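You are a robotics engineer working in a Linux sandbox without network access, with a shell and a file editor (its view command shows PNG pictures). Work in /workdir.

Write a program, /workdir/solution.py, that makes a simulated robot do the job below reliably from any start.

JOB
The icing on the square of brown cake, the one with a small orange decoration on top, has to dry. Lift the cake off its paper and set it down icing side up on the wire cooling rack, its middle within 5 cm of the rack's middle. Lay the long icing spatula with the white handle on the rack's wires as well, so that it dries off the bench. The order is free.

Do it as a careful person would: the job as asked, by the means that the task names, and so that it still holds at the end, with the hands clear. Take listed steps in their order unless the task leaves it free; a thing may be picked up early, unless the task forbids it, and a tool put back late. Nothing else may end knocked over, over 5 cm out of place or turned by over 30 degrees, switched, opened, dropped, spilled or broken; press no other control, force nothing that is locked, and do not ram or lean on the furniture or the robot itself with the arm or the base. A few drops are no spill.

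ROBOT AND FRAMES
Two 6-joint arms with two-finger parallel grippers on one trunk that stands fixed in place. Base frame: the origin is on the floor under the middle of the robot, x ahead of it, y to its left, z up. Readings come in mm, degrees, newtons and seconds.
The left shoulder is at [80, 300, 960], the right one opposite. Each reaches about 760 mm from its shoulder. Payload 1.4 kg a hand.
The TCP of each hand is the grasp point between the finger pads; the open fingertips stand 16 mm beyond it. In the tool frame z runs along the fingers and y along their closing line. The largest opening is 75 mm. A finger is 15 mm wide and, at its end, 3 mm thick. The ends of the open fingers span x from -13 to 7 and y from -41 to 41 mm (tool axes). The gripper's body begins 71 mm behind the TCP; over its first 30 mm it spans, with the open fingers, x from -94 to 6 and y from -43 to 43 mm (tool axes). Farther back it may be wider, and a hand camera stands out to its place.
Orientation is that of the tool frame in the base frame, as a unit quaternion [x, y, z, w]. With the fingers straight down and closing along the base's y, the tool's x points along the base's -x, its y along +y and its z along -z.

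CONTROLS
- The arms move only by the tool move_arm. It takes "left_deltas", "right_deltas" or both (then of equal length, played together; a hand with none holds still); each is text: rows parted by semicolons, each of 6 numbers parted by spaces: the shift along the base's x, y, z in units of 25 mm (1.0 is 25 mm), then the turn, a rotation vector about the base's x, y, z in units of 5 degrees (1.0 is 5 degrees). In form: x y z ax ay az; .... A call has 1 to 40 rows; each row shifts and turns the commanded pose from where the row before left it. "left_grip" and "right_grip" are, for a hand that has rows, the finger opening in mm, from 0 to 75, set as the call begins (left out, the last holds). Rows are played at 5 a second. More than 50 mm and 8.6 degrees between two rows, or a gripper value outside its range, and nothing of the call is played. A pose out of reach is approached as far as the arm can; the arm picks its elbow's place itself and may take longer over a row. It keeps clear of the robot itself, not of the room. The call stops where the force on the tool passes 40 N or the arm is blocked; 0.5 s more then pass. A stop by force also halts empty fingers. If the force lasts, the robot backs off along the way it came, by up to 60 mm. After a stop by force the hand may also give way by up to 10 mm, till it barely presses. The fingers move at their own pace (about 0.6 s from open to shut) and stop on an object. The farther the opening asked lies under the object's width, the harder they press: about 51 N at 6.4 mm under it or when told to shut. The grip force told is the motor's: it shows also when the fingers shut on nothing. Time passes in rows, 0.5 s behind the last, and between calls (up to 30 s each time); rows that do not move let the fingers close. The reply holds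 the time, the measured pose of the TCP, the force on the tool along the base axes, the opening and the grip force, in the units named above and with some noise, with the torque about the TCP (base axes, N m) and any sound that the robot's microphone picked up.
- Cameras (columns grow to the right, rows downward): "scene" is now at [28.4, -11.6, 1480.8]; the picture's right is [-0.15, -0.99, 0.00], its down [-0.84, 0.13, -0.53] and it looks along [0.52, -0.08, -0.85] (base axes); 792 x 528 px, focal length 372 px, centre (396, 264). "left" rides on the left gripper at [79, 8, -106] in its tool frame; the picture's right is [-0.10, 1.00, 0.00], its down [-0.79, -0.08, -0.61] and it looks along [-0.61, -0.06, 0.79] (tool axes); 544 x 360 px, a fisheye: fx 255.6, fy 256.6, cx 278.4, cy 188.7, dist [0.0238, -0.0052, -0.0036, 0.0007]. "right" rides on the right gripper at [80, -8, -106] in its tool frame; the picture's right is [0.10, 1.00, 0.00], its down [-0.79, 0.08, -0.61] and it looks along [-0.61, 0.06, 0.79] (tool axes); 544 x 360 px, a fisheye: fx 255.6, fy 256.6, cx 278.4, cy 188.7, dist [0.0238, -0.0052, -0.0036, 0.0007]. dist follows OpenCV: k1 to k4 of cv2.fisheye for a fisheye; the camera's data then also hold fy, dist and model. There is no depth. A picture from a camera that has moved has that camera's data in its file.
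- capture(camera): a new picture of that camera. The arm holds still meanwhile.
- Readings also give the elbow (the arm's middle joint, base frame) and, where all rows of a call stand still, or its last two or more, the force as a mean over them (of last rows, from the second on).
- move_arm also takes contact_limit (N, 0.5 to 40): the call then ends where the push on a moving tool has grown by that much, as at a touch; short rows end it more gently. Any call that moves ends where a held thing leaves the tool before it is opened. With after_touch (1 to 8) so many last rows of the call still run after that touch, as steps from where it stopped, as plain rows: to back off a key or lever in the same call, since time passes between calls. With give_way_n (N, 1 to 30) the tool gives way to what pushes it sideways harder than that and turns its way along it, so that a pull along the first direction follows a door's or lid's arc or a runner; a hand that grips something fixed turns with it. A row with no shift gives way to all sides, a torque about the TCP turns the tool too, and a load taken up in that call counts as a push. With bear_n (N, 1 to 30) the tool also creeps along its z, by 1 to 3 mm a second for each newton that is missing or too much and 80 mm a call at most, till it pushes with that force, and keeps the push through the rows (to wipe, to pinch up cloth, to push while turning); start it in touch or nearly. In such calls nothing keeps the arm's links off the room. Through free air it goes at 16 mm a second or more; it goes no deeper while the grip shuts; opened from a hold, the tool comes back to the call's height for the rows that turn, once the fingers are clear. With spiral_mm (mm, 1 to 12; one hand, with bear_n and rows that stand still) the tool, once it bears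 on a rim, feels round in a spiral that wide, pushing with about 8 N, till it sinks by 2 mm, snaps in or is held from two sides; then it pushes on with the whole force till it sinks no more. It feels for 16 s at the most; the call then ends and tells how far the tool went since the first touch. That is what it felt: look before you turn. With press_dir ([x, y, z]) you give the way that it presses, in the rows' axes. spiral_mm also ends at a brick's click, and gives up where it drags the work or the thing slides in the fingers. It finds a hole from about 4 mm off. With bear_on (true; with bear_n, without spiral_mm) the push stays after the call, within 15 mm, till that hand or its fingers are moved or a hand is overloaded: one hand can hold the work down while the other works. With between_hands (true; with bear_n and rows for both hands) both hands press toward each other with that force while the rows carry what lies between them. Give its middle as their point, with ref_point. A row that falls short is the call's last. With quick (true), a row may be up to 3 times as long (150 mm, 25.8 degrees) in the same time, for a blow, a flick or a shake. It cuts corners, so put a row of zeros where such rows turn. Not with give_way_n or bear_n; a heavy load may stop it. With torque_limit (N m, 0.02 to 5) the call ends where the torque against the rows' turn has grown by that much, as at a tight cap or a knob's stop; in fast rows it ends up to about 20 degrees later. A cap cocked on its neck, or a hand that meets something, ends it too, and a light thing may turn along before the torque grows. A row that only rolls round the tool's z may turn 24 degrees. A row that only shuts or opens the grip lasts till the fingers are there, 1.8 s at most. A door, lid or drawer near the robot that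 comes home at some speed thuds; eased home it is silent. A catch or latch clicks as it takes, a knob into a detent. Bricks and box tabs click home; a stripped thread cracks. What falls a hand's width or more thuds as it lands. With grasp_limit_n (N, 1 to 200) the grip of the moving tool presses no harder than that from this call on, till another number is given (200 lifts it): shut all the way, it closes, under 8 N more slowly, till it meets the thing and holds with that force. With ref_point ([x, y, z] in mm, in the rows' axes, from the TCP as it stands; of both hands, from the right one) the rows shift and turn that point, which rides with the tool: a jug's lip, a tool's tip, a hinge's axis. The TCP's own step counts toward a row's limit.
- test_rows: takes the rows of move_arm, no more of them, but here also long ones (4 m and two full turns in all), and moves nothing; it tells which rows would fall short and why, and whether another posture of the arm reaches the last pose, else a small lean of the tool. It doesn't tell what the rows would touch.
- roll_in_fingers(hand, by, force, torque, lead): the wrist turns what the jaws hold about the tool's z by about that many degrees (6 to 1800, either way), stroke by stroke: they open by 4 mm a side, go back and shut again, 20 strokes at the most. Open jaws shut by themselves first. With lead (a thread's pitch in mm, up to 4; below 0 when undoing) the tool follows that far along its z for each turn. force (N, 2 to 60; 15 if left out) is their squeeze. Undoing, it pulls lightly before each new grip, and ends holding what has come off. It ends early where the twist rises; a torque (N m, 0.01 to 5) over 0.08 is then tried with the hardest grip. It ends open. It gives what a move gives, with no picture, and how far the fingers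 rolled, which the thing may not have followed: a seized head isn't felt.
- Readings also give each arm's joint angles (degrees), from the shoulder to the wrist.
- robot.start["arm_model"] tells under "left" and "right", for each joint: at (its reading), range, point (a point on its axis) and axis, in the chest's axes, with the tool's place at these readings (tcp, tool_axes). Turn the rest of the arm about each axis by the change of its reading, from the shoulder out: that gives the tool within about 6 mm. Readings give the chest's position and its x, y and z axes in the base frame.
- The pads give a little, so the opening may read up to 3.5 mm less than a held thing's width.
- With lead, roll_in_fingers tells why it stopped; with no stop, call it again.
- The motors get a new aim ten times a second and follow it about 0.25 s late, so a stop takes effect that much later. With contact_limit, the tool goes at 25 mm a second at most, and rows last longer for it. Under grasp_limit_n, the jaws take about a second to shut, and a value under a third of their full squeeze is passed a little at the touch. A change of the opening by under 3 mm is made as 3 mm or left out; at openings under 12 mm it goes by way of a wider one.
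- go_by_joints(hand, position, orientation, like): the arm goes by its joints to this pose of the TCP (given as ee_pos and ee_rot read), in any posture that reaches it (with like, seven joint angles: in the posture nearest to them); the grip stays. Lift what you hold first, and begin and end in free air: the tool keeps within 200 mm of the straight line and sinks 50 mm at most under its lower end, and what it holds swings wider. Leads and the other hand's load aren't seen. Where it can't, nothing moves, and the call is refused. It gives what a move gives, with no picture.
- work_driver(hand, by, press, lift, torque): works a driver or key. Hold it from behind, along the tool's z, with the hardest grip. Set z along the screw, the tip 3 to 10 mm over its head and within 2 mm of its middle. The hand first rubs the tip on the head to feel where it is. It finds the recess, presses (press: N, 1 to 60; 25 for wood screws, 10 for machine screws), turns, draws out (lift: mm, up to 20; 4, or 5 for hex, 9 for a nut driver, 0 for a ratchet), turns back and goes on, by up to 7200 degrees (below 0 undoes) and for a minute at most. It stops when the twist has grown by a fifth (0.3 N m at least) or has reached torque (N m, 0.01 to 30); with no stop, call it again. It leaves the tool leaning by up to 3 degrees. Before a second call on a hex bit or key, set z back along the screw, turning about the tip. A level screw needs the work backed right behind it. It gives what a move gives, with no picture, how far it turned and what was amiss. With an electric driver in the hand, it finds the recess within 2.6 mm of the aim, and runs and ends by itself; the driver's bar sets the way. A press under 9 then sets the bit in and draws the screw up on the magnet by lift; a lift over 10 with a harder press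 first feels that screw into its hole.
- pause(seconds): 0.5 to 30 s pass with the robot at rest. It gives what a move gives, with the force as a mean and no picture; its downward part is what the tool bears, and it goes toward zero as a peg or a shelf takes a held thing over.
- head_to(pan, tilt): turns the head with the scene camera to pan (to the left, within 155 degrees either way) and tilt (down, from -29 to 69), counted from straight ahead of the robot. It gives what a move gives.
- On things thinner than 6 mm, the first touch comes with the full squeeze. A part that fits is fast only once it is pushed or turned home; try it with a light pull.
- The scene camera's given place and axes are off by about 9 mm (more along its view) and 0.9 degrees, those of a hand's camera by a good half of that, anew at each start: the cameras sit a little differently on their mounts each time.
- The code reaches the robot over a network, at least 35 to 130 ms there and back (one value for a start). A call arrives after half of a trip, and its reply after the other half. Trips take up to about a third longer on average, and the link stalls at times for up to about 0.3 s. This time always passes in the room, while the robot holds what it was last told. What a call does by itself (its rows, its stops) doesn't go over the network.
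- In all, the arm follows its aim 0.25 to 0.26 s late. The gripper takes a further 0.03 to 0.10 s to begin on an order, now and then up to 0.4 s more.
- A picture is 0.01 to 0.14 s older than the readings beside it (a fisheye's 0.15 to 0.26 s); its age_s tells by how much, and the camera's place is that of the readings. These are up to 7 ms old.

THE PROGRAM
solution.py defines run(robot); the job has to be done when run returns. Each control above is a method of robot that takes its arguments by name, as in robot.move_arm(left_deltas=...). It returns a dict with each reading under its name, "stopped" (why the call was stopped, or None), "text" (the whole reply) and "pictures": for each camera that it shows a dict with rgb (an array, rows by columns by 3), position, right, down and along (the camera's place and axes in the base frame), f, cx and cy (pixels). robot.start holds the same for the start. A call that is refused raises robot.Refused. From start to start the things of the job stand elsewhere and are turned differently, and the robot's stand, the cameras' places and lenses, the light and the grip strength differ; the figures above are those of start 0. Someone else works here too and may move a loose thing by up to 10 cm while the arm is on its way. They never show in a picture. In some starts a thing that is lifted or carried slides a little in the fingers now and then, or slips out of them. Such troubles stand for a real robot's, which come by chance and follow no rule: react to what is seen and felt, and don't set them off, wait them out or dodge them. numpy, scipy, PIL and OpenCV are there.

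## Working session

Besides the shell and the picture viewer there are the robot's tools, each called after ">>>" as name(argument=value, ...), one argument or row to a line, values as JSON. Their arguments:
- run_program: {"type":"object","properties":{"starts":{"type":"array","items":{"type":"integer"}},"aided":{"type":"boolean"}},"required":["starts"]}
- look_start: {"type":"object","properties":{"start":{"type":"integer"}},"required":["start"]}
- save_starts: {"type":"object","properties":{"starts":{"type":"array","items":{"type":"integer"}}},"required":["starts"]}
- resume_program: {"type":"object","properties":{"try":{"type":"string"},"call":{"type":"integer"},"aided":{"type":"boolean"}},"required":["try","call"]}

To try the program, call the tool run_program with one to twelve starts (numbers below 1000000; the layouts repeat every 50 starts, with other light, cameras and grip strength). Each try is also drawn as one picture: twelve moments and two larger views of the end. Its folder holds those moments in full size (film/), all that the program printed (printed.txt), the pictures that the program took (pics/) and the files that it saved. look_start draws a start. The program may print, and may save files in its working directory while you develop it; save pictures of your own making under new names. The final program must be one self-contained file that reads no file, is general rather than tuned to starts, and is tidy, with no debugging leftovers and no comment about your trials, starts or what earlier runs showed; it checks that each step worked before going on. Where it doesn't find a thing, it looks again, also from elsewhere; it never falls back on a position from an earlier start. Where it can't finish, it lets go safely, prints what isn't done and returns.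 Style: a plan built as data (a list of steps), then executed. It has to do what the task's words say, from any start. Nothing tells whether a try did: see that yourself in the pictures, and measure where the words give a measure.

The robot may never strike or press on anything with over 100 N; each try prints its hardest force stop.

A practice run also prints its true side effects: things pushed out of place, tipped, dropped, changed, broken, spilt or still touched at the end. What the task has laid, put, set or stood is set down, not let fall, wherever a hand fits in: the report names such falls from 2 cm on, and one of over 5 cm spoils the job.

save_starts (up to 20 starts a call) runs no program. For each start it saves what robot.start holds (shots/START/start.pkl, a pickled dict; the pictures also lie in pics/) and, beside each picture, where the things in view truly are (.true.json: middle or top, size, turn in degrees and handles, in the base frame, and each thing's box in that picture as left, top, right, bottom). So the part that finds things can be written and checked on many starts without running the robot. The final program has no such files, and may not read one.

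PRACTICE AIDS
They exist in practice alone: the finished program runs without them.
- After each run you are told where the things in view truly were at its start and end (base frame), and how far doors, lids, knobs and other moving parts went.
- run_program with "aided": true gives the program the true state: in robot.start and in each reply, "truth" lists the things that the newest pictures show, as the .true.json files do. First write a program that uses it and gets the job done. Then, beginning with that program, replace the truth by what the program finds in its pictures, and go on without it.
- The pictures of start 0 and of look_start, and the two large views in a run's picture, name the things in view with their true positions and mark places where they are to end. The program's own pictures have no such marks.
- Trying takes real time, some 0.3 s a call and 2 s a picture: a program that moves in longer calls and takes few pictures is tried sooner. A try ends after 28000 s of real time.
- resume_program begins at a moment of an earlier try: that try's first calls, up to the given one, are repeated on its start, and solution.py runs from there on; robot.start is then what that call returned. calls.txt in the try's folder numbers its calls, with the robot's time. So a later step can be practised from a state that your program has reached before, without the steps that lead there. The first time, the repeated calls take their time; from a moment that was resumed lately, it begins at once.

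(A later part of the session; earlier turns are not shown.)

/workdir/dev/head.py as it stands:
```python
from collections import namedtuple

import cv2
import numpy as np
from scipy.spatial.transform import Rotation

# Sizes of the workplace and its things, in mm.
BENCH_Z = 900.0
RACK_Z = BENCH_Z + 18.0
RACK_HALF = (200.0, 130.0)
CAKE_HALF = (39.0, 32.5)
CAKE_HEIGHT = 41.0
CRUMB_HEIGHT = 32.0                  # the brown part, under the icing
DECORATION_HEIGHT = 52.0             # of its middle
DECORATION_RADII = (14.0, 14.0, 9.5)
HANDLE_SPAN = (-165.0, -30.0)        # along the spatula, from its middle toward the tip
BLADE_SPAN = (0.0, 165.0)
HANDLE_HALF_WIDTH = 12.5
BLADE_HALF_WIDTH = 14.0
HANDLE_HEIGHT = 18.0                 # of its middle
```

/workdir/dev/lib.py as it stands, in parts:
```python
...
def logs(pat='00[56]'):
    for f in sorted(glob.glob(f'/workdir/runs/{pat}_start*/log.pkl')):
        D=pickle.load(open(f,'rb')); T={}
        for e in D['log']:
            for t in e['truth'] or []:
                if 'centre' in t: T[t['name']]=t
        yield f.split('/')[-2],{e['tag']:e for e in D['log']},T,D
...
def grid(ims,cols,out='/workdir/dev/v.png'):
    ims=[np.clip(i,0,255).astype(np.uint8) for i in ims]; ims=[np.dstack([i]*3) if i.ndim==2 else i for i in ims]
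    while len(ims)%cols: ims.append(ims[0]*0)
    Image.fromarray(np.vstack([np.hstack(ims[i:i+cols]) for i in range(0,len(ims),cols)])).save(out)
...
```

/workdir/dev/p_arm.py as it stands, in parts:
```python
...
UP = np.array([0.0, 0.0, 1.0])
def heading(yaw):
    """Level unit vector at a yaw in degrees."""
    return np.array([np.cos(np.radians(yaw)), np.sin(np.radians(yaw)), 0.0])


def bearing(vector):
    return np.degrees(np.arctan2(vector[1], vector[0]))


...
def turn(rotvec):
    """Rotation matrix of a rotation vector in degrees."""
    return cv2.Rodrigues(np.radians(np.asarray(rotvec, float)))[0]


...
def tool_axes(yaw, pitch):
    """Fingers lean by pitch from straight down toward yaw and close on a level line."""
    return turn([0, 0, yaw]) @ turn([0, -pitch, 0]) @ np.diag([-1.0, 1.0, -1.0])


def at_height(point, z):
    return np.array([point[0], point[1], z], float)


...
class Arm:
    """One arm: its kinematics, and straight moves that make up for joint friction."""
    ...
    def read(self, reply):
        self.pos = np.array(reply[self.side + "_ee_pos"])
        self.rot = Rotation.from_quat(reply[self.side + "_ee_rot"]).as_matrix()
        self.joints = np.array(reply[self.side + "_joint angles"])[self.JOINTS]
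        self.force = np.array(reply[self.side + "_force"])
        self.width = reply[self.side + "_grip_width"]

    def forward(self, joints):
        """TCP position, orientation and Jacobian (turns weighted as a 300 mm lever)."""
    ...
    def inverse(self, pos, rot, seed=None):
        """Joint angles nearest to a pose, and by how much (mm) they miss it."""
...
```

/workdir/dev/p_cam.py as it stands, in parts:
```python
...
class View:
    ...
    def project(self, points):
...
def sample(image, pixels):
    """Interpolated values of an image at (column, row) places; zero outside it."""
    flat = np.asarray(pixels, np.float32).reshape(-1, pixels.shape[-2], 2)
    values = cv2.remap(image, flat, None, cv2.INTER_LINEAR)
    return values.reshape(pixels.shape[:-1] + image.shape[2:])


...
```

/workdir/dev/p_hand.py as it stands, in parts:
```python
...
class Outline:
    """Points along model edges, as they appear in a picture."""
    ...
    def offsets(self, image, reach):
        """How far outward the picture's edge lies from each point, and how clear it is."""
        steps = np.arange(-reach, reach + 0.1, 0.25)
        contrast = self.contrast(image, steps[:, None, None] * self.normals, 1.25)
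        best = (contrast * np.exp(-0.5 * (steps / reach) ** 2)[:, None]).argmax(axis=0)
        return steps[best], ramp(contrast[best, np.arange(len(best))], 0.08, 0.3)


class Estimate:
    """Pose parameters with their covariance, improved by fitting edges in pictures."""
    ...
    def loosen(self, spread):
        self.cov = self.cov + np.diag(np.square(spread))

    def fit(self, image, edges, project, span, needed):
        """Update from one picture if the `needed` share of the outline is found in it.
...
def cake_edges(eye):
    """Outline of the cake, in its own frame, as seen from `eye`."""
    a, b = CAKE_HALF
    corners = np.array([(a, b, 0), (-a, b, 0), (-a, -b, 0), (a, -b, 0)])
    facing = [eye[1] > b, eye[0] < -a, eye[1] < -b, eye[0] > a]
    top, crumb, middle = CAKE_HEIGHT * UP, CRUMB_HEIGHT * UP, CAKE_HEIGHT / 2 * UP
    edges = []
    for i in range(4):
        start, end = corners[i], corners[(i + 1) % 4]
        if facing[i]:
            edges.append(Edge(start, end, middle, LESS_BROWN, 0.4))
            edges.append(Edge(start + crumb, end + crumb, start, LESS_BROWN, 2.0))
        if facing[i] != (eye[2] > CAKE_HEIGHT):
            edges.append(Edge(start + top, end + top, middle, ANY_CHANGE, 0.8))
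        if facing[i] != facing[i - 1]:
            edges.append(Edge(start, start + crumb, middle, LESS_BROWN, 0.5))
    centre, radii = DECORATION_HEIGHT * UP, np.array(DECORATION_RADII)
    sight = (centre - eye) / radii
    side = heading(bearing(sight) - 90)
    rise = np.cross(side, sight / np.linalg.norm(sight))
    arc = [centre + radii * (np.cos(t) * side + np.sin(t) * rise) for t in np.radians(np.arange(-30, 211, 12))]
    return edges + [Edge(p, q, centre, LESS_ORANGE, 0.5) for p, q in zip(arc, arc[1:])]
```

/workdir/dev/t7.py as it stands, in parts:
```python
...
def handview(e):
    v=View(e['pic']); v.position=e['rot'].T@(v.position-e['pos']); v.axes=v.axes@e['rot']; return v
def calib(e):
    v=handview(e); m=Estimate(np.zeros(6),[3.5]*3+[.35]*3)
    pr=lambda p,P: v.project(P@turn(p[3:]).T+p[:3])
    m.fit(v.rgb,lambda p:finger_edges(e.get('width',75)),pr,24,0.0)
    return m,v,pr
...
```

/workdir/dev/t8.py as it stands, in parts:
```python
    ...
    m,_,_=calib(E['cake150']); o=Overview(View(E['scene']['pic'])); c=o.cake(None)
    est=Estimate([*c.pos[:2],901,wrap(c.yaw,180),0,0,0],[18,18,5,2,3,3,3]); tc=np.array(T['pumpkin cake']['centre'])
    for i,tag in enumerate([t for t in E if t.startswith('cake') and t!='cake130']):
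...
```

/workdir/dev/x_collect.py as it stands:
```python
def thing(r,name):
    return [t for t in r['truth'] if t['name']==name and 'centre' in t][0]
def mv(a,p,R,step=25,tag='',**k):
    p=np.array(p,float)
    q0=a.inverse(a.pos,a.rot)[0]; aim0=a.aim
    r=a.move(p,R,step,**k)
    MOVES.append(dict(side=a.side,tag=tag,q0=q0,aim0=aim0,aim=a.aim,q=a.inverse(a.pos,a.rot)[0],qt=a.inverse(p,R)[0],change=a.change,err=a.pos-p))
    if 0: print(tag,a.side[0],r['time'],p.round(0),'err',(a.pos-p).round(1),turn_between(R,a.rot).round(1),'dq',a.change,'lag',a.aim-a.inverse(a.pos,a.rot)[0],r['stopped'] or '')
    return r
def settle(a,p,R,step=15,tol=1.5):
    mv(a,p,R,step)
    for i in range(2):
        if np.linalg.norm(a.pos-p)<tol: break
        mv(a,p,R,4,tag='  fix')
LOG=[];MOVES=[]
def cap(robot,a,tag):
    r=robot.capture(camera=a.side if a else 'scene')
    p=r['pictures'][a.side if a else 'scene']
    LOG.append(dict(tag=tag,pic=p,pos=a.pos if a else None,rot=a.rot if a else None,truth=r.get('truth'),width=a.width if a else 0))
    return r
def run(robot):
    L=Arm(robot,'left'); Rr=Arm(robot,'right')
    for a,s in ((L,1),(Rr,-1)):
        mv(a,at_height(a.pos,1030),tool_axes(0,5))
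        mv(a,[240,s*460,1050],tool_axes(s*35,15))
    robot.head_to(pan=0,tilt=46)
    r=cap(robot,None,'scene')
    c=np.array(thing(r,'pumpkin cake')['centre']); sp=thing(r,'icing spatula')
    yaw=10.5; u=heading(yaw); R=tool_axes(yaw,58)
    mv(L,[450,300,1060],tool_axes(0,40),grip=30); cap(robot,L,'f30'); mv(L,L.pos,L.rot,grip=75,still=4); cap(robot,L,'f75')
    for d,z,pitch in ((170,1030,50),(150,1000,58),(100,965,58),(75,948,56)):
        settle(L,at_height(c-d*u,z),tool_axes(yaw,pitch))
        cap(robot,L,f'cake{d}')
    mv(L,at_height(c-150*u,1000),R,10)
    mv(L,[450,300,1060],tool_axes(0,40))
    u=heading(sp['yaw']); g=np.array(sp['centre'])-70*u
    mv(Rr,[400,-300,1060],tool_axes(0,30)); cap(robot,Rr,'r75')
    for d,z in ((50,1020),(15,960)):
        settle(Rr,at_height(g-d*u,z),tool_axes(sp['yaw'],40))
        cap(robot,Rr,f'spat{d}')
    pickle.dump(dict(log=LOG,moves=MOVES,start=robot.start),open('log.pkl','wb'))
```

View /workdir/dev/v.png

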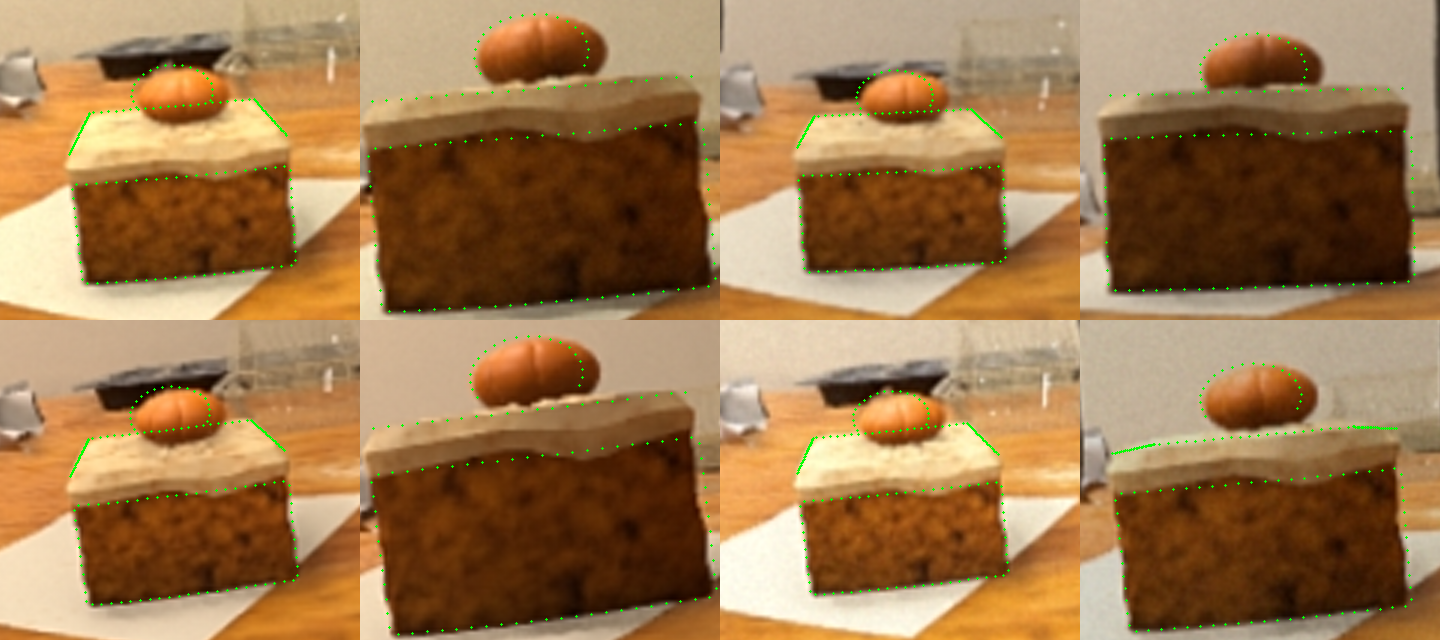

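```bash
cd /workdir; python3 - <<'E'
s=open('dev/p_hand.py').read()
s=s.replace("centre, radii = DECORATION_HEIGHT * UP,","centre, radii = DECORATION_HEIGHT * UP + DOFF,")+"\nDOFF=np.zeros(3)\n"
open('dev/p_hand.py','w').write(s)
E
cat > dev/t9.py <<'E'
from t7 import *
from scipy.optimize import least_squares
S=np.array([39,33.3,41.5,32,0,-3,52,15.5,9.5])
def setshape(S):
    lib.CAKE_HALF=(S[0],S[1]); lib.CAKE_HEIGHT=S[2]; lib.CRUMB_HEIGHT=S[3]; lib.DOFF=np.array([S[4],S[5],0]); lib.DECORATION_HEIGHT=S[6]; lib.DECORATION_RADII=(S[7],S[7],S[8])
data=[(n,E,T,calib(E['cake150'])[0]) for n,E,T,D in logs()]
for it in range(3):
  setshape(S); obs=[]
  for n,E,T,m in data:
    tc=np.array(T['pumpkin cake']['centre']); tc[2]=901
    est=Estimate(np.zeros(6),[8,8,10,3,3,3])
    for i,tag in enumerate([t for t in E if t.startswith('cake') and t!='cake130']):
        e=E[tag]; v=handview(e)
        def pr(p,P,e=e,v=v,m=m,tc=tc):
            W=P@turn([0,0,10.5]).T+tc; L=((W-e['pos'])@e['rot']-p[:3])@turn(p[3:]); return v.project(L@turn(m.mean[3:]).T+m.mean[:3])
        def ed(p,e=e,v=v,m=m,tc=tc):
            eye=e['rot']@(turn(p[3:])@(v.position-m.mean[:3])+p[:3])+e['pos']; return cake_edges((eye-tc)@turn([0,0,10.5]))
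        est.loosen([2,2,2,.7,.7,.7]); est.fit(v.rgb,ed,pr,50 if i==0 else 16,0)
        if it==2 and (tag=='cake100' or n[-2:] in('17','26')): print(n,tag,est.mean.round(1),round(est.share,2))
        if tag in('cake170','cake150','cake100'):
            o=Outline(ed(est.mean),lambda P:pr(est.mean,P)); off,cl=o.offsets(v.rgb,4)
            cnt=[max(1,round(np.linalg.norm(k.end-k.start)/3)) for k in ed(est.mean)]
            def pts(S):
                setshape(S); ee=ed(est.mean)
                return np.concatenate([k.start+(k.end-k.start)*((np.arange(c)+.5)/c)[:,None] for k,c in zip(ee,cnt)])
            JS=np.array([np.sum((pr(est.mean,pts(S+d))-o.pixels)*o.normals,1)/.01 for d in .01*np.eye(9)]).T; setshape(S)
            JP=np.array([np.sum((pr(est.mean+d,o.points)-o.pixels)*o.normals,1)/.01 for d in .01*np.eye(6)]).T
            w=cl/((.45+1.3*o.slack)**2+off**2)/4
            obs.append((n,JS,JP,off,w,est.mean.copy()))
  N=9+6*len(obs); H=np.zeros((N,N)); g=np.zeros(N); H[:9,:9]+=np.eye(9)*.3
  for k,(n,JS,JP,off,w,mu) in enumerate(obs):
    ix=np.r_[0:9,9+6*k:15+6*k]; J=np.c_[JS,JP]; H[np.ix_(ix,ix)]+=J.T@(J*w[:,None]); g[ix]+=J.T@(w*off)
    a=ix[9:]; P=1/np.array([12,8,6,5,5,5.])**2; H[a,a]+=P; g[a]-=P*mu
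    if k and obs[k-1][0]==n:
        P=1/np.array([2,2,1,.5,.5,.5])**2; b=a-6; d=mu-obs[k-1][5]; H[a,a]+=P;H[b,b]+=P;H[a,b]-=P;H[b,a]-=P; g[a]-=P*d; g[b]+=P*d
  S=S+np.linalg.solve(H,g)[:9]; print(S)
E
python3 dev/t9.py
```

```text
[37.38 33.65 43.34 33.62  0.15 -3.82 53.31 16.03 10.  ]
[36.65 33.65 43.93 33.98  0.31 -4.08 53.65 16.13 10.1 ]
005_start2 cake100 [-6.2 -2.3 -4.8 -0.6 -0.8 -0.2] 1.0
005_start5 cake100 [ 5.5 -0.4  6.8  1.3  3.3 -2. ] 0.84
005_start6 cake100 [-4.  -3.3 -2.5 -1.8 -0.6  1.8] 1.0
006_start0 cake100 [-2.8 -2.8 -2.6 -0.8  0.   0.7] 0.97
006_start1 cake100 [-0.8 -2.4  1.3 -0.2  1.   0.2] 0.99
006_start10 cake100 [ 3.4 -0.7  6.7  0.3  3.1 -0.4] 0.98
006_start13 cake100 [-6.7  0.1 -6.7  1.7 -1.  -0.1] 0.99
006_start15 cake100 [-5.   4.1 -0.1  1.5  0.5  0.9] 1.0
006_start17 cake170 [-11.4  -0.3 -13.9   0.7  -5.4  -0.5] 0.89
006_start17 cake150 [-14.9   1.2 -16.8   0.7  -4.9  -0.6] 0.94
006_start17 cake100 [-14.5   1.2 -17.8   0.5  -4.6  -0.7] 1.0
006_start17 cake75 [-13.1   1.9 -18.    1.   -4.7  -0.7] 0.85
006_start23 cake100 [ 1.  -3.7  2.7 -1.3  2.3  1. ] 0.88
006_start26 cake170 [ 3.7 -0.   7.3  0.5  3.4 -0.2] 0.91
006_start26 cake150 [ 3.2  0.2  7.2  0.5  3.8 -0.4] 0.93
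006_start26 cake100 [ 5.3 -1.   6.5  0.   4.1 -0.5] 0.95
006_start26 cake75 [ 5.4 -1.2  6.8  0.1  3.9 -0.7] 0.9
006_start3 cake100 [ 3.1 -1.1  6.3 -0.5  2.5  0.8] 0.97
006_start31 cake100 [ 2.1 -0.6  6.7  0.5  2.9 -0.5] 0.91
006_start8 cake100 [-11.8   2.7 -11.5   0.9  -3.3   1.3] 1.0
[36.33 33.65 44.15 34.07  0.49 -4.15 53.75 16.14 10.16]
```

```bash
cd /workdir; python3 - <<'E'
s=open('dev/x_collect.py').read()
s=s[:s.index('def run(')]
open('dev/x_util.py','w').write(s.replace("truth=r.get('truth'),","truth=r.get('truth'),q=a.joints if a else None,"))
E
cat > dev/x_spat.py <<'E'
def run(robot):
    L=Arm(robot,'left'); A=Arm(robot,'right')
    for a,s in ((L,1),(A,-1)):
        mv(a,at_height(a.pos,1030),tool_axes(0,5))
        mv(a,[240,s*460,1050],tool_axes(s*35,15))
    robot.head_to(pan=0,tilt=46)
    r=cap(robot,None,'scene'); sp=thing(r,'icing spatula')
    u=heading(sp['yaw']); c=np.array(sp['centre']); g=c-65*u
    mv(A,[400,-300,1060],tool_axes(0,30)); cap(robot,A,'r75')
    w=heading(sp['yaw']+75)
    settle(A,at_height(c-45*u-70*w,975),tool_axes(sp['yaw']+75,62)); cap(robot,A,'side')
    R=tool_axes(sp['yaw'],35)
    settle(A,at_height(g-50*u,1020),R); cap(robot,A,'spat50')
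    settle(A,at_height(g,960),R); cap(robot,A,'spat0')
    a0=A.forward(A.aim)[0]
    r=robot.move_arm(right_deltas=';'.join(['0 0 -0.1 0 0 0']*32),contact_limit=5); A.read(r)
    print(a0,A.pos,A.force,r['stopped'],r['time'],[ (k,r[k]) for k in r if k not in robot.start and 'allow' not in k])
    for dz in (0,0.1,0.1,0.1,0.1,0.1,0.1):
        z=A.pos[2]
        r=robot.move_arm(right_deltas=f'0 0 {dz} 0 0 0;0 0 0 0 0 0;0 0 0 0 0 0'); A.read(r); print(dz,A.pos,A.force)
        if dz and A.pos[2]>z+1: break
    A.aim=A.inverse(A.pos+[0,0,5],A.rot)[0]
    r=robot.move_arm(right_deltas='0 0 0 0 0 0;0 0 0 0 0 0',right_grip=0); A.read(r); print('w',A.width,r['right_grasp_force'],A.pos,thing(r,'icing spatula'))
    cap(robot,A,'held0')
    mv(A,at_height(g,1000),R,10)
    for k,(p,yaw,pitch) in enumerate([((400,-300,1000),0,30),((350,-200,1000),20,35),((500,-100,1000),60,35),((550,-150,1000),0,45),((600,-250,1000),20,45),((680,-300,1020),0,60),((500,-300,1100),0,60),((450,-200,1000),-40,35),((450,-100,1000),90,35),((500,0,1000),30,45)]):
        mv(A,p,tool_axes(yaw,pitch),20); cap(robot,A,f'h{k}')
    pickle.dump(dict(log=LOG,moves=MOVES,start=robot.start),open('log.pkl','wb'))
E
(echo "import pickle"; cat dev/head.py dev/p_arm.py dev/x_util.py dev/x_spat.py) > solution.py
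```

```text
(no output)
```

>>> run_program(
  starts=[17,8,10],
  aided=true,
)

```text
start 17: the program crashed; ended at 12 s after 9 calls; force stops 0; side effects: none; picture: runs/007_start17/film.png
truly, at the start (base frame, mm): pumpkin cake middle [723.0, 353.0, 925.0]; cooling rack top [605.0, 2.0, 918.0], turned -68.0 degrees; icing spatula middle [586.0, -312.0, 915.0], turned 18.0 degrees; flour sack middle [405.0, 540.0, 553.0], turned -90.0 degrees; cinnamon roll middle [452.0, 739.0, 929.0]; paper square middle [732.0, 371.0, 901.0], its own corners [[684.0, 458.0, 900.0], [640.0, 339.0, 900.0], [787.0, 278.0, 900.0], [790.0, 418.0, 905.0]], 100% lying open
truly, at the end (base frame, mm): pumpkin cake middle [723.0, 353.0, 925.0]; cooling rack top [605.0, 2.0, 918.0], turned -68.0 degrees; icing spatula middle [586.0, -312.0, 915.0], turned 18.0 degrees; cinnamon roll middle [452.0, 739.0, 929.0]; cooling rack middle [605.0, 2.0, 909.0], turned -68.0 degrees
Traceback (most recent call last):
  File "solution.py", line 185, in run
    settle(A,at_height(c-45*u-70*w,975),tool_axes(sp['yaw']+75,62)); cap(robot,A,'side')
    ~~~~~~^^^^^^^^^^^^^^^^^^^^^^^^^^^^^^^^^^^^^^^^^^^^^^^^^^^^^^^^^
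  File "solution.py", line 165, in settle
    mv(a,p,R,step)
    ~~^^^^^^^^^^^^
  File "solution.py", line 160, in mv
    r=a.move(p,R,step,**k)
  File "solution.py", line 128, in move
    return self.follow(path, learn, **options)
           ~~~~~~~~~~~^^^^^^^^^^^^^^^^^^^^^^^^
  File "solution.py", line 145, in follow
    reply = self.robot.move_arm(**{self.side + "_deltas": text}, **options)
Refused: row 24 steps farther than a row can; nothing moved

start 8: the program ran to its end; ended at 73 s after 43 calls; force stops 0; side effects: icing spatula is still touched; picture: runs/007_start8/film.png
truly, at the start (base frame, mm): pumpkin cake middle [773.0, 403.0, 925.0]; cooling rack top [621.0, 49.0, 918.0], turned 110.0 degrees; icing spatula middle [552.0, -288.0, 915.0], turned -20.0 degrees; cooling rack middle [621.0, 49.0, 909.0], turned 110.0 degrees
truly, at the end (base frame, mm): pumpkin cake middle [773.0, 403.0, 925.0]; cooling rack top [621.0, 49.0, 918.0], turned 110.0 degrees; icing spatula middle [559.0, 31.0, 1001.0], turned 30.0 degrees; cooling rack middle [621.0, 49.0, 909.0], turned 110.0 degrees; cinnamon roll middle [502.0, 789.0, 929.0]
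[ 489.93963196 -266.90316804  953.78919105] [ 489.9 -267.6  919.6] [-1.5  0.1  0.1] stopped in row 20 (right hand): the force on the tool changed by as much as was asked; the commanded pose now lies on the row's line, as far along as the tool got 31.7 [('stopped in row 20 (right hand)', "the force on the tool changed by as much as was asked; the commanded pose now lies on the row's line, as far along as the tool got")]
0 [ 489.9 -268.1  919.6] [-1.2  0.8  0.7]
0.1 [ 489.9 -267.9  919.8] [-1.8 -0.7 -1.8]
0.1 [ 489.6 -268.1  920.1] [-2.7 -0.3 -0.9]
0.1 [ 489.3 -267.9  921.7] [-2.  -0.5 -2.4]
w 26.9 54.1 [ 489.3 -267.8  923.7] {'name': 'icing spatula', 'centre': [551.0, -291.0, 915.0], 'size': [331.0, 29.0, 30.0], 'yaw': -20.0, 'tilt': 4, 'foot_top_z': [887.0, 943.0]}

start 10: the program ran to its end; ended at 96 s after 47 calls; force stops 0; side effects: icing spatula is still touched; picture: runs/007_start10/film.png
truly, at the start (base frame, mm): pumpkin cake middle [773.0, 303.0, 925.0]; cooling rack top [650.0, -12.0, 918.0], turned 15.0 degrees; icing spatula middle [523.0, -325.0, 915.0], turned 2.0 degrees; flour sack middle [455.0, 490.0, 553.0], turned -90.0 degrees; cooling rack middle [650.0, -12.0, 909.0], turned 15.0 degrees; icing crumb middle [686.0, 501.0, 901.0], turned -10.0 degrees; cinnamon roll middle [502.0, 689.0, 929.0]
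truly, at the end (base frame, mm): pumpkin cake middle [773.0, 303.0, 925.0]; cooling rack top [650.0, -12.0, 918.0], turned 15.0 degrees; icing spatula middle [565.0, 25.0, 992.0], turned 29.0 degrees; cooling rack middle [650.0, -12.0, 909.0], turned 15.0 degrees; cinnamon roll middle [502.0, 689.0, 929.0]; paper square middle [782.0, 321.0, 901.0], its own corners [[734.0, 408.0, 900.0], [690.0, 289.0, 900.0], [837.0, 228.0, 900.0], [840.0, 368.0, 905.0]], 100% lying open
[ 460.98580185 -327.74135901  961.05460267] [ 462.5 -327.9  927.2] [ 0.5 -0.5  0.3] stopped in row 18 (right hand): the force on the tool changed by as much as was asked; the commanded pose now lies on the row's line, as far along as the tool got 53.2 [('stopped in row 18 (right hand)', "the force on the tool changed by as much as was asked; the commanded pose now lies on the row's line, as far along as the tool got")]
0 [ 462.5 -327.6  927.2] [-1.  -0.2 -0.7]
0.1 [ 461.1 -327.8  927. ] [-1.7  0.  -1.6]
0.1 [ 460.2 -327.7  928.1] [-1.1  0.  -1.5]
w 26.7 57.2 [ 460.1 -328.   928.3] {'name': 'icing spatula', 'centre': [523.0, -326.0, 915.0], 'size': [331.0, 29.0, 30.0], 'yaw': 1.0, 'tilt': 5, 'foot_top_z': [886.0, 944.0]}
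```

```bash
cd /workdir; cat > dev/t10.py <<'E'
from lib import *
from scipy.optimize import least_squares
class RB: pass
ims=[]
for n,E,T,D in logs('007'):
    rb=RB(); rb.start=D['start']; A=Arm(rb,'right')
    H=[(e,[t for t in e['truth'] if t['name']=='icing spatula'][0]) for e in D['log'] if e['tag'][0]=='h' and e['tag']!='held0']
    for e,t in H: print(e['q'],'in tool',(e['rot'].T@(t['centre']-e['pos'])).round(1),'dyaw',round(t['yaw']-bearing(np.cross(e['rot'][:,1],UP)),1),t['tilt'],t['foot_top_z'][1]-t['foot_top_z'][0])
    def f(x):
        out=[]
        for e,t in H:
            q=A.inverse(e['pos'],e['rot'],e['q'])[0]; p,R,_=A.forward(q+x[:6]); out.append(p+R@x[6:]-t['centre'])
        return np.r_[np.concatenate(out),x[:6]*.1]
    r=least_squares(f,np.zeros(9)); print(n,r.x,'rms',r.fun[:-6].std())
    ims+=[E[k]['pic']['rgb'][::-1,::-1] for k in ('side','spat0','h3')]
grid(ims,3)
E
python3 dev/t10.py
```

```text
[  0.2  -3.5 106.6  47.2  90.2   0.4] in tool [-45.5  -2.2  45.2] dyaw -0.6 1 33.0
[ 18.9 -14.6 117.   42.7  89.8  -0.4] in tool [-46.6  -8.   48.2] dyaw -1.3 9 82.0
[ 19.6  29.1  66.8  55.6  68.4 -34.5] in tool [-43.3  -5.   46.3] dyaw -1.7 10 81.0
[ 20.4  24.4  79.   34.1 104.7  14.7] in tool [-47.3  -6.6  50.1] dyaw -0.9 19 137.0
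[  2.6  31.   69.1  36.8  78.3 -12.3] in tool [-44.4  -0.6  51.6] dyaw -1.5 19 137.0
[ 0.3 38.1 63.4 19.1 90.4  0.1] in tool [-39.7   2.6  52.8] dyaw -0.9 34 210.0
[ 0.3 -3.1 99.4 24.8 90.3  0.1] in tool [-40.9  -0.7  52.5] dyaw -0.9 34 210.0
[ 22.1  16.9  82.5  62.7 120.4  57.2] in tool [-58.2  -5.5  44.2] dyaw 0.0 14 107.0
[ 19.7  28.9  65.3  71.8  57.6 -65.6] in tool [-44.3  -0.7  44.5] dyaw -1.3 13 101.0
[35.1 27.8 75.  32.3 93.8  3.5] in tool [-43.8 -10.5  51.8] dyaw -1.0 22 151.0
007_start10 [  0.18   1.68  -2.02   2.9    1.81  -0.   -52.89   0.19  44.16] rms 2.8688498345309736
[ -0.2  -3.4 106.7  47.   89.5  -0.2] in tool [-49.9   0.   44.7] dyaw -0.1 1 32.0
[ 18.4 -14.8 117.5  42.3  89.   -1.1] in tool [-49.   -2.4  45.5] dyaw -0.8 5 59.0
[ 19.9  30.2  65.4  57.   68.3 -34.9] in tool [-48.   -1.7  45.3] dyaw -0.3 4 52.0
[ 20.5  23.9  80.1  32.9 104.1  14.6] in tool [-48.8  -2.9  44.9] dyaw -0.3 15 115.0
[  2.3  31.1  69.4  36.4  77.6 -12.8] in tool [-48.8   0.7  45.4] dyaw -0.9 14 111.0
[ 0.1 37.6 64.8 18.4 90.1  0. ] in tool [-47.9   1.8  45.9] dyaw 0.0 29 187.0
[ 0.  -3.4 99.8 24.3 90.1 -0.1] in tool [-47.6   0.3  44.3] dyaw 0.1 29 188.0
[ 22.   16.9  82.6  61.6 120.6  56.6] in tool [-52.6  -2.9  43.8] dyaw -0.3 7 68.0
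[ 19.8  29.5  64.3  72.9  57.5 -66.1] in tool [-47.6  -0.   45.3] dyaw 0.1 4 54.0
[35.  27.4 74.9 32.6 93.5  3.7] in tool [-47.3  -2.4  46.6] dyaw 0.0 15 114.0
007_start8 [  0.22   0.27   0.12   0.24   0.89  -0.   -52.17  -0.02  42.86] rms 1.0194165565333748
```

View /workdir/dev/v.png

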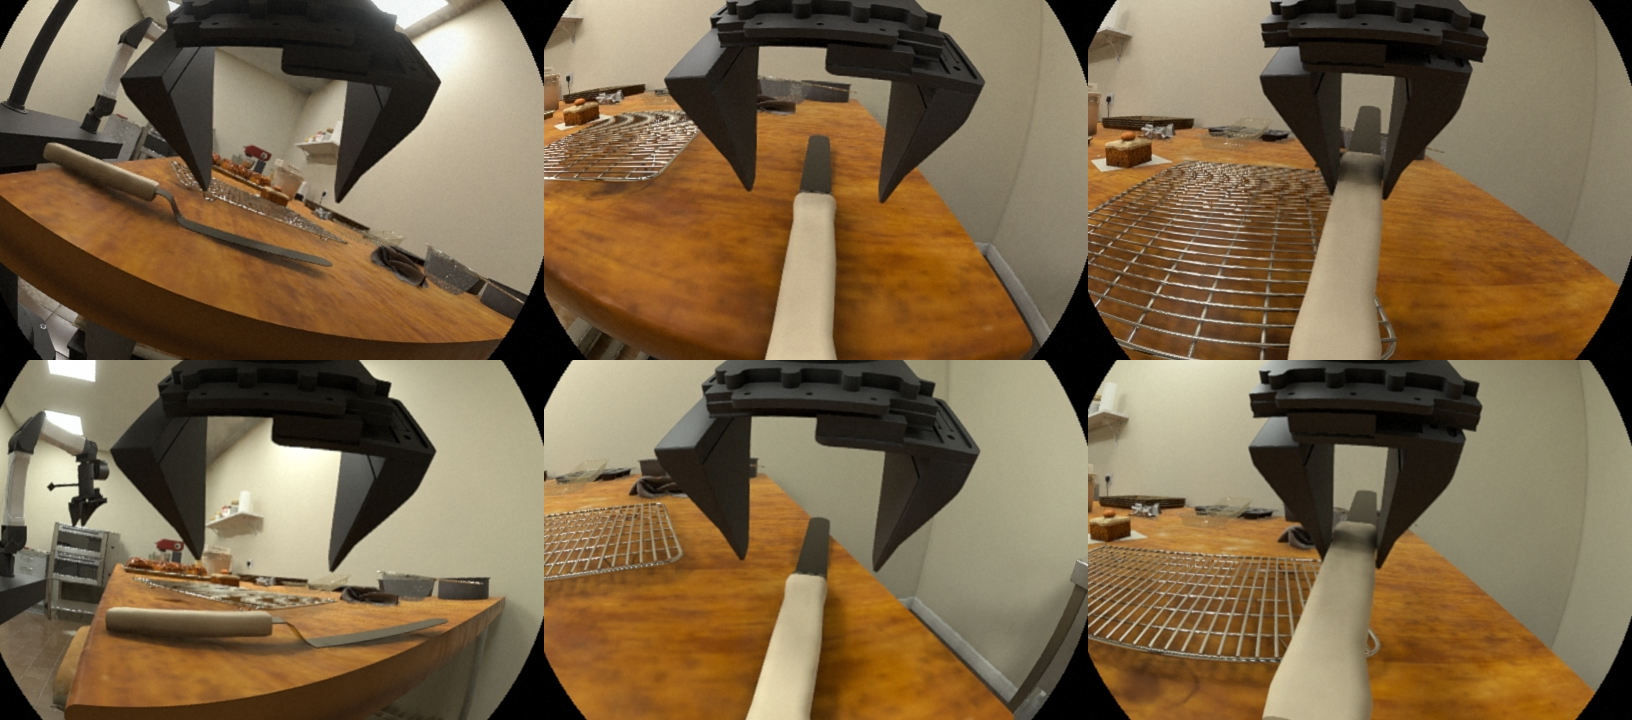

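```bash
cd /workdir; cat > dev/t11.py <<'E'
from t7 import *
for n,E,T,D in logs('007'):
    if not n.endswith('8'): continue
    sp=[t for t in E['scene']['truth'] if t['name']=='icing spatula'][0]; u=heading(sp['yaw']); w=heading(sp['yaw']+90); c=at_height(sp['centre'],900)
    m=calib(E['r75'])[0]; ims=[]
    for tag in ('side','spat50','spat0'):
        e=E[tag]; v=handview(e)
        X,Z=np.meshgrid(np.arange(-190,190,.3),np.arange(50,-30,-.3))
        W=c+X[...,None]*u+(Z[...,None]*UP if tag=='side' else (Z[...,None]-10)*w+np.interp(X,[-165,-25,10,165],[12,26,1,20])[...,None]*UP)
        im=sample(v.rgb,v.project(((W-e['pos'])@e['rot'])@turn(m.mean[3:]).T+m.mean[:3]))
        for x in range(-180,190,20):
            for z in range(-20,50,10): cv2.circle(im,(int((x+190)/.3),int((50-z)/.3)),3 if x==0 or z==(0 if tag=='side' else 10) else 1,(0,255,0),-1)
        ims.append(im)
grid(ims,1)
E
python3 dev/t11.py
```

```text
(no output)
```

View /workdir/dev/v.png

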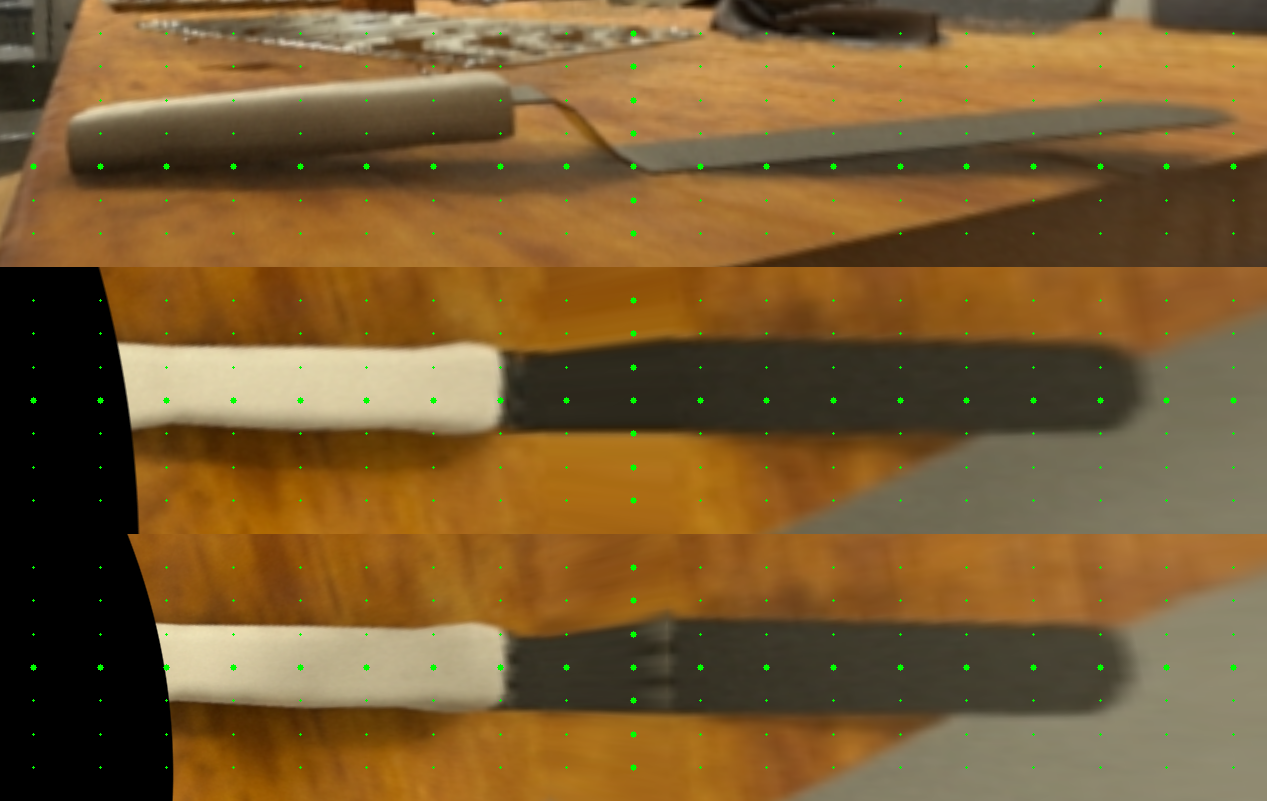

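```bash
cd /workdir; cat > dev/t12.py <<'E'
from lib import *
M=[]
for n,E,T,D in logs('00[67]'):
    m=[x for x in D['moves'] if np.linalg.norm(x['err'])<25]; M+=m
    for side in ('left',):
        k=[x for x in m if x['side']==side and not x['tag']]
        lag=np.array([x['aim']-x['q'] for x in k]); ch=np.array([x['change'] for x in k])
        print(n,'+',np.array([np.median(lag[ch[:,j]>.1,j]) for j in range(6)]),'-',np.array([np.median(lag[ch[:,j]<-.1,j]) for j in range(6)]))
for tag in ('','  fix'):
    k=[x for x in M if x['tag']==tag]; e=np.array([x['err'] for x in k]); print(repr(tag),len(k),e.std(0),np.abs(e).max(0))
    lag=np.array([x['aim']-x['q'] for x in k]); ch=np.array([x['change'] for x in k]); mvd=np.array([x['q']-x['q0'] for x in k])
    for j in range(6):
        s=(np.abs(ch[:,j])>.1)&(mvd[:,j]*np.sign(ch[:,j])>.08); l=lag[s,j]*np.sign(ch[s,j]); print('  ',j,s.sum(),(np.abs(ch[:,j])>.1).sum(),np.percentile(l,[10,50,90]))
E
python3 dev/t12.py
```

```text
006_start0 + [0.31 0.47 0.65 0.48 0.48 0.42] - [-0.27 -0.6  -0.56 -0.64 -0.38 -0.3 ]
006_start1 + [-0.03  0.78  1.03  0.61  0.08  0.29] - [-0.42 -1.   -0.77 -0.32 -0.69 -0.12]
006_start10 + [0.05 0.67 0.34 0.56 0.39 0.43] - [-0.21 -0.65 -0.69 -0.4  -0.42 -0.21]
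006_start13 + [0.13 0.65 0.63 0.45 0.29 0.17] - [-0.19 -0.92 -0.69 -0.33 -0.39 -0.38]
006_start15 + [0.21 0.55 0.77 0.36 0.41 0.49] - [ 0.07 -0.93 -0.54 -0.51 -0.07 -0.22]
006_start17 + [0.09 0.49 0.41 0.58 0.34 0.27] - [-0.15 -0.46 -0.58 -0.4  -0.36 -0.28]
006_start23 + [0.3  0.85 0.4  0.38 0.4  0.35] - [-0.22 -0.72 -0.77 -0.08 -0.11 -0.11]
006_start26 + [0.08 0.68 0.6  0.58 0.1  0.18] - [-0.21 -0.64 -0.58 -0.54 -0.41 -0.31]
006_start3 + [ 0.25  0.7  -0.01  0.44  0.34  0.25] - [-0.26 -0.55 -0.58 -0.21 -0.31 -0.1 ]
006_start31 + [0.23 0.71 1.03 0.32 0.46 0.27] - [-0.11 -0.9  -0.54 -0.75 -0.25 -0.05]
006_start8 + [0.49 0.49 1.11 0.4  0.48 0.37] - [-0.18 -0.48 -0.47 -0.58 -0.25 -0.11]
007_start10 + [  nan -0.01   nan  0.61   nan   nan] - [ 0.03   nan -0.2  -0.87 -0.39 -0.23]
007_start8 + [ nan 0.28  nan 0.09  nan 0.25] - [-0.15 -0.39 -0.18 -0.27 -0.45 -0.51]
'' 202 [1.19 1.16 1.89] [4.2 3.8 5.6]
   0 143 145 [-0.1   0.17  0.37]
   1 132 167 [0.27 0.58 0.98]
   2 145 185 [0.04 0.56 1.21]
   3 164 172 [0.09 0.38 0.88]
   4 145 147 [0.04 0.33 0.57]
   5 116 140 [0.03 0.26 0.46]
'  fix' 71 [1.05 1.05 1.93] [2.77 2.59 5.9 ]
   0 31 35 [0.08 0.13 0.32]
   1 30 46 [0.34 0.66 0.95]
   2 51 62 [0.05 0.39 0.74]
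   3 50 54 [0.02 0.31 0.57]
   4 46 47 [-0.01  0.19  0.44]
   5 31 35 [0.06 0.21 0.33]
numpy/_core/fromnumeric.py:3860: RuntimeWarning: Mean of empty slice.
  return _methods._mean(a, axis=axis, dtype=dtype,
numpy/_core/_methods.py:144: RuntimeWarning: invalid value encountered in scalar divide
  ret = ret.dtype.type(ret / rcount)
```

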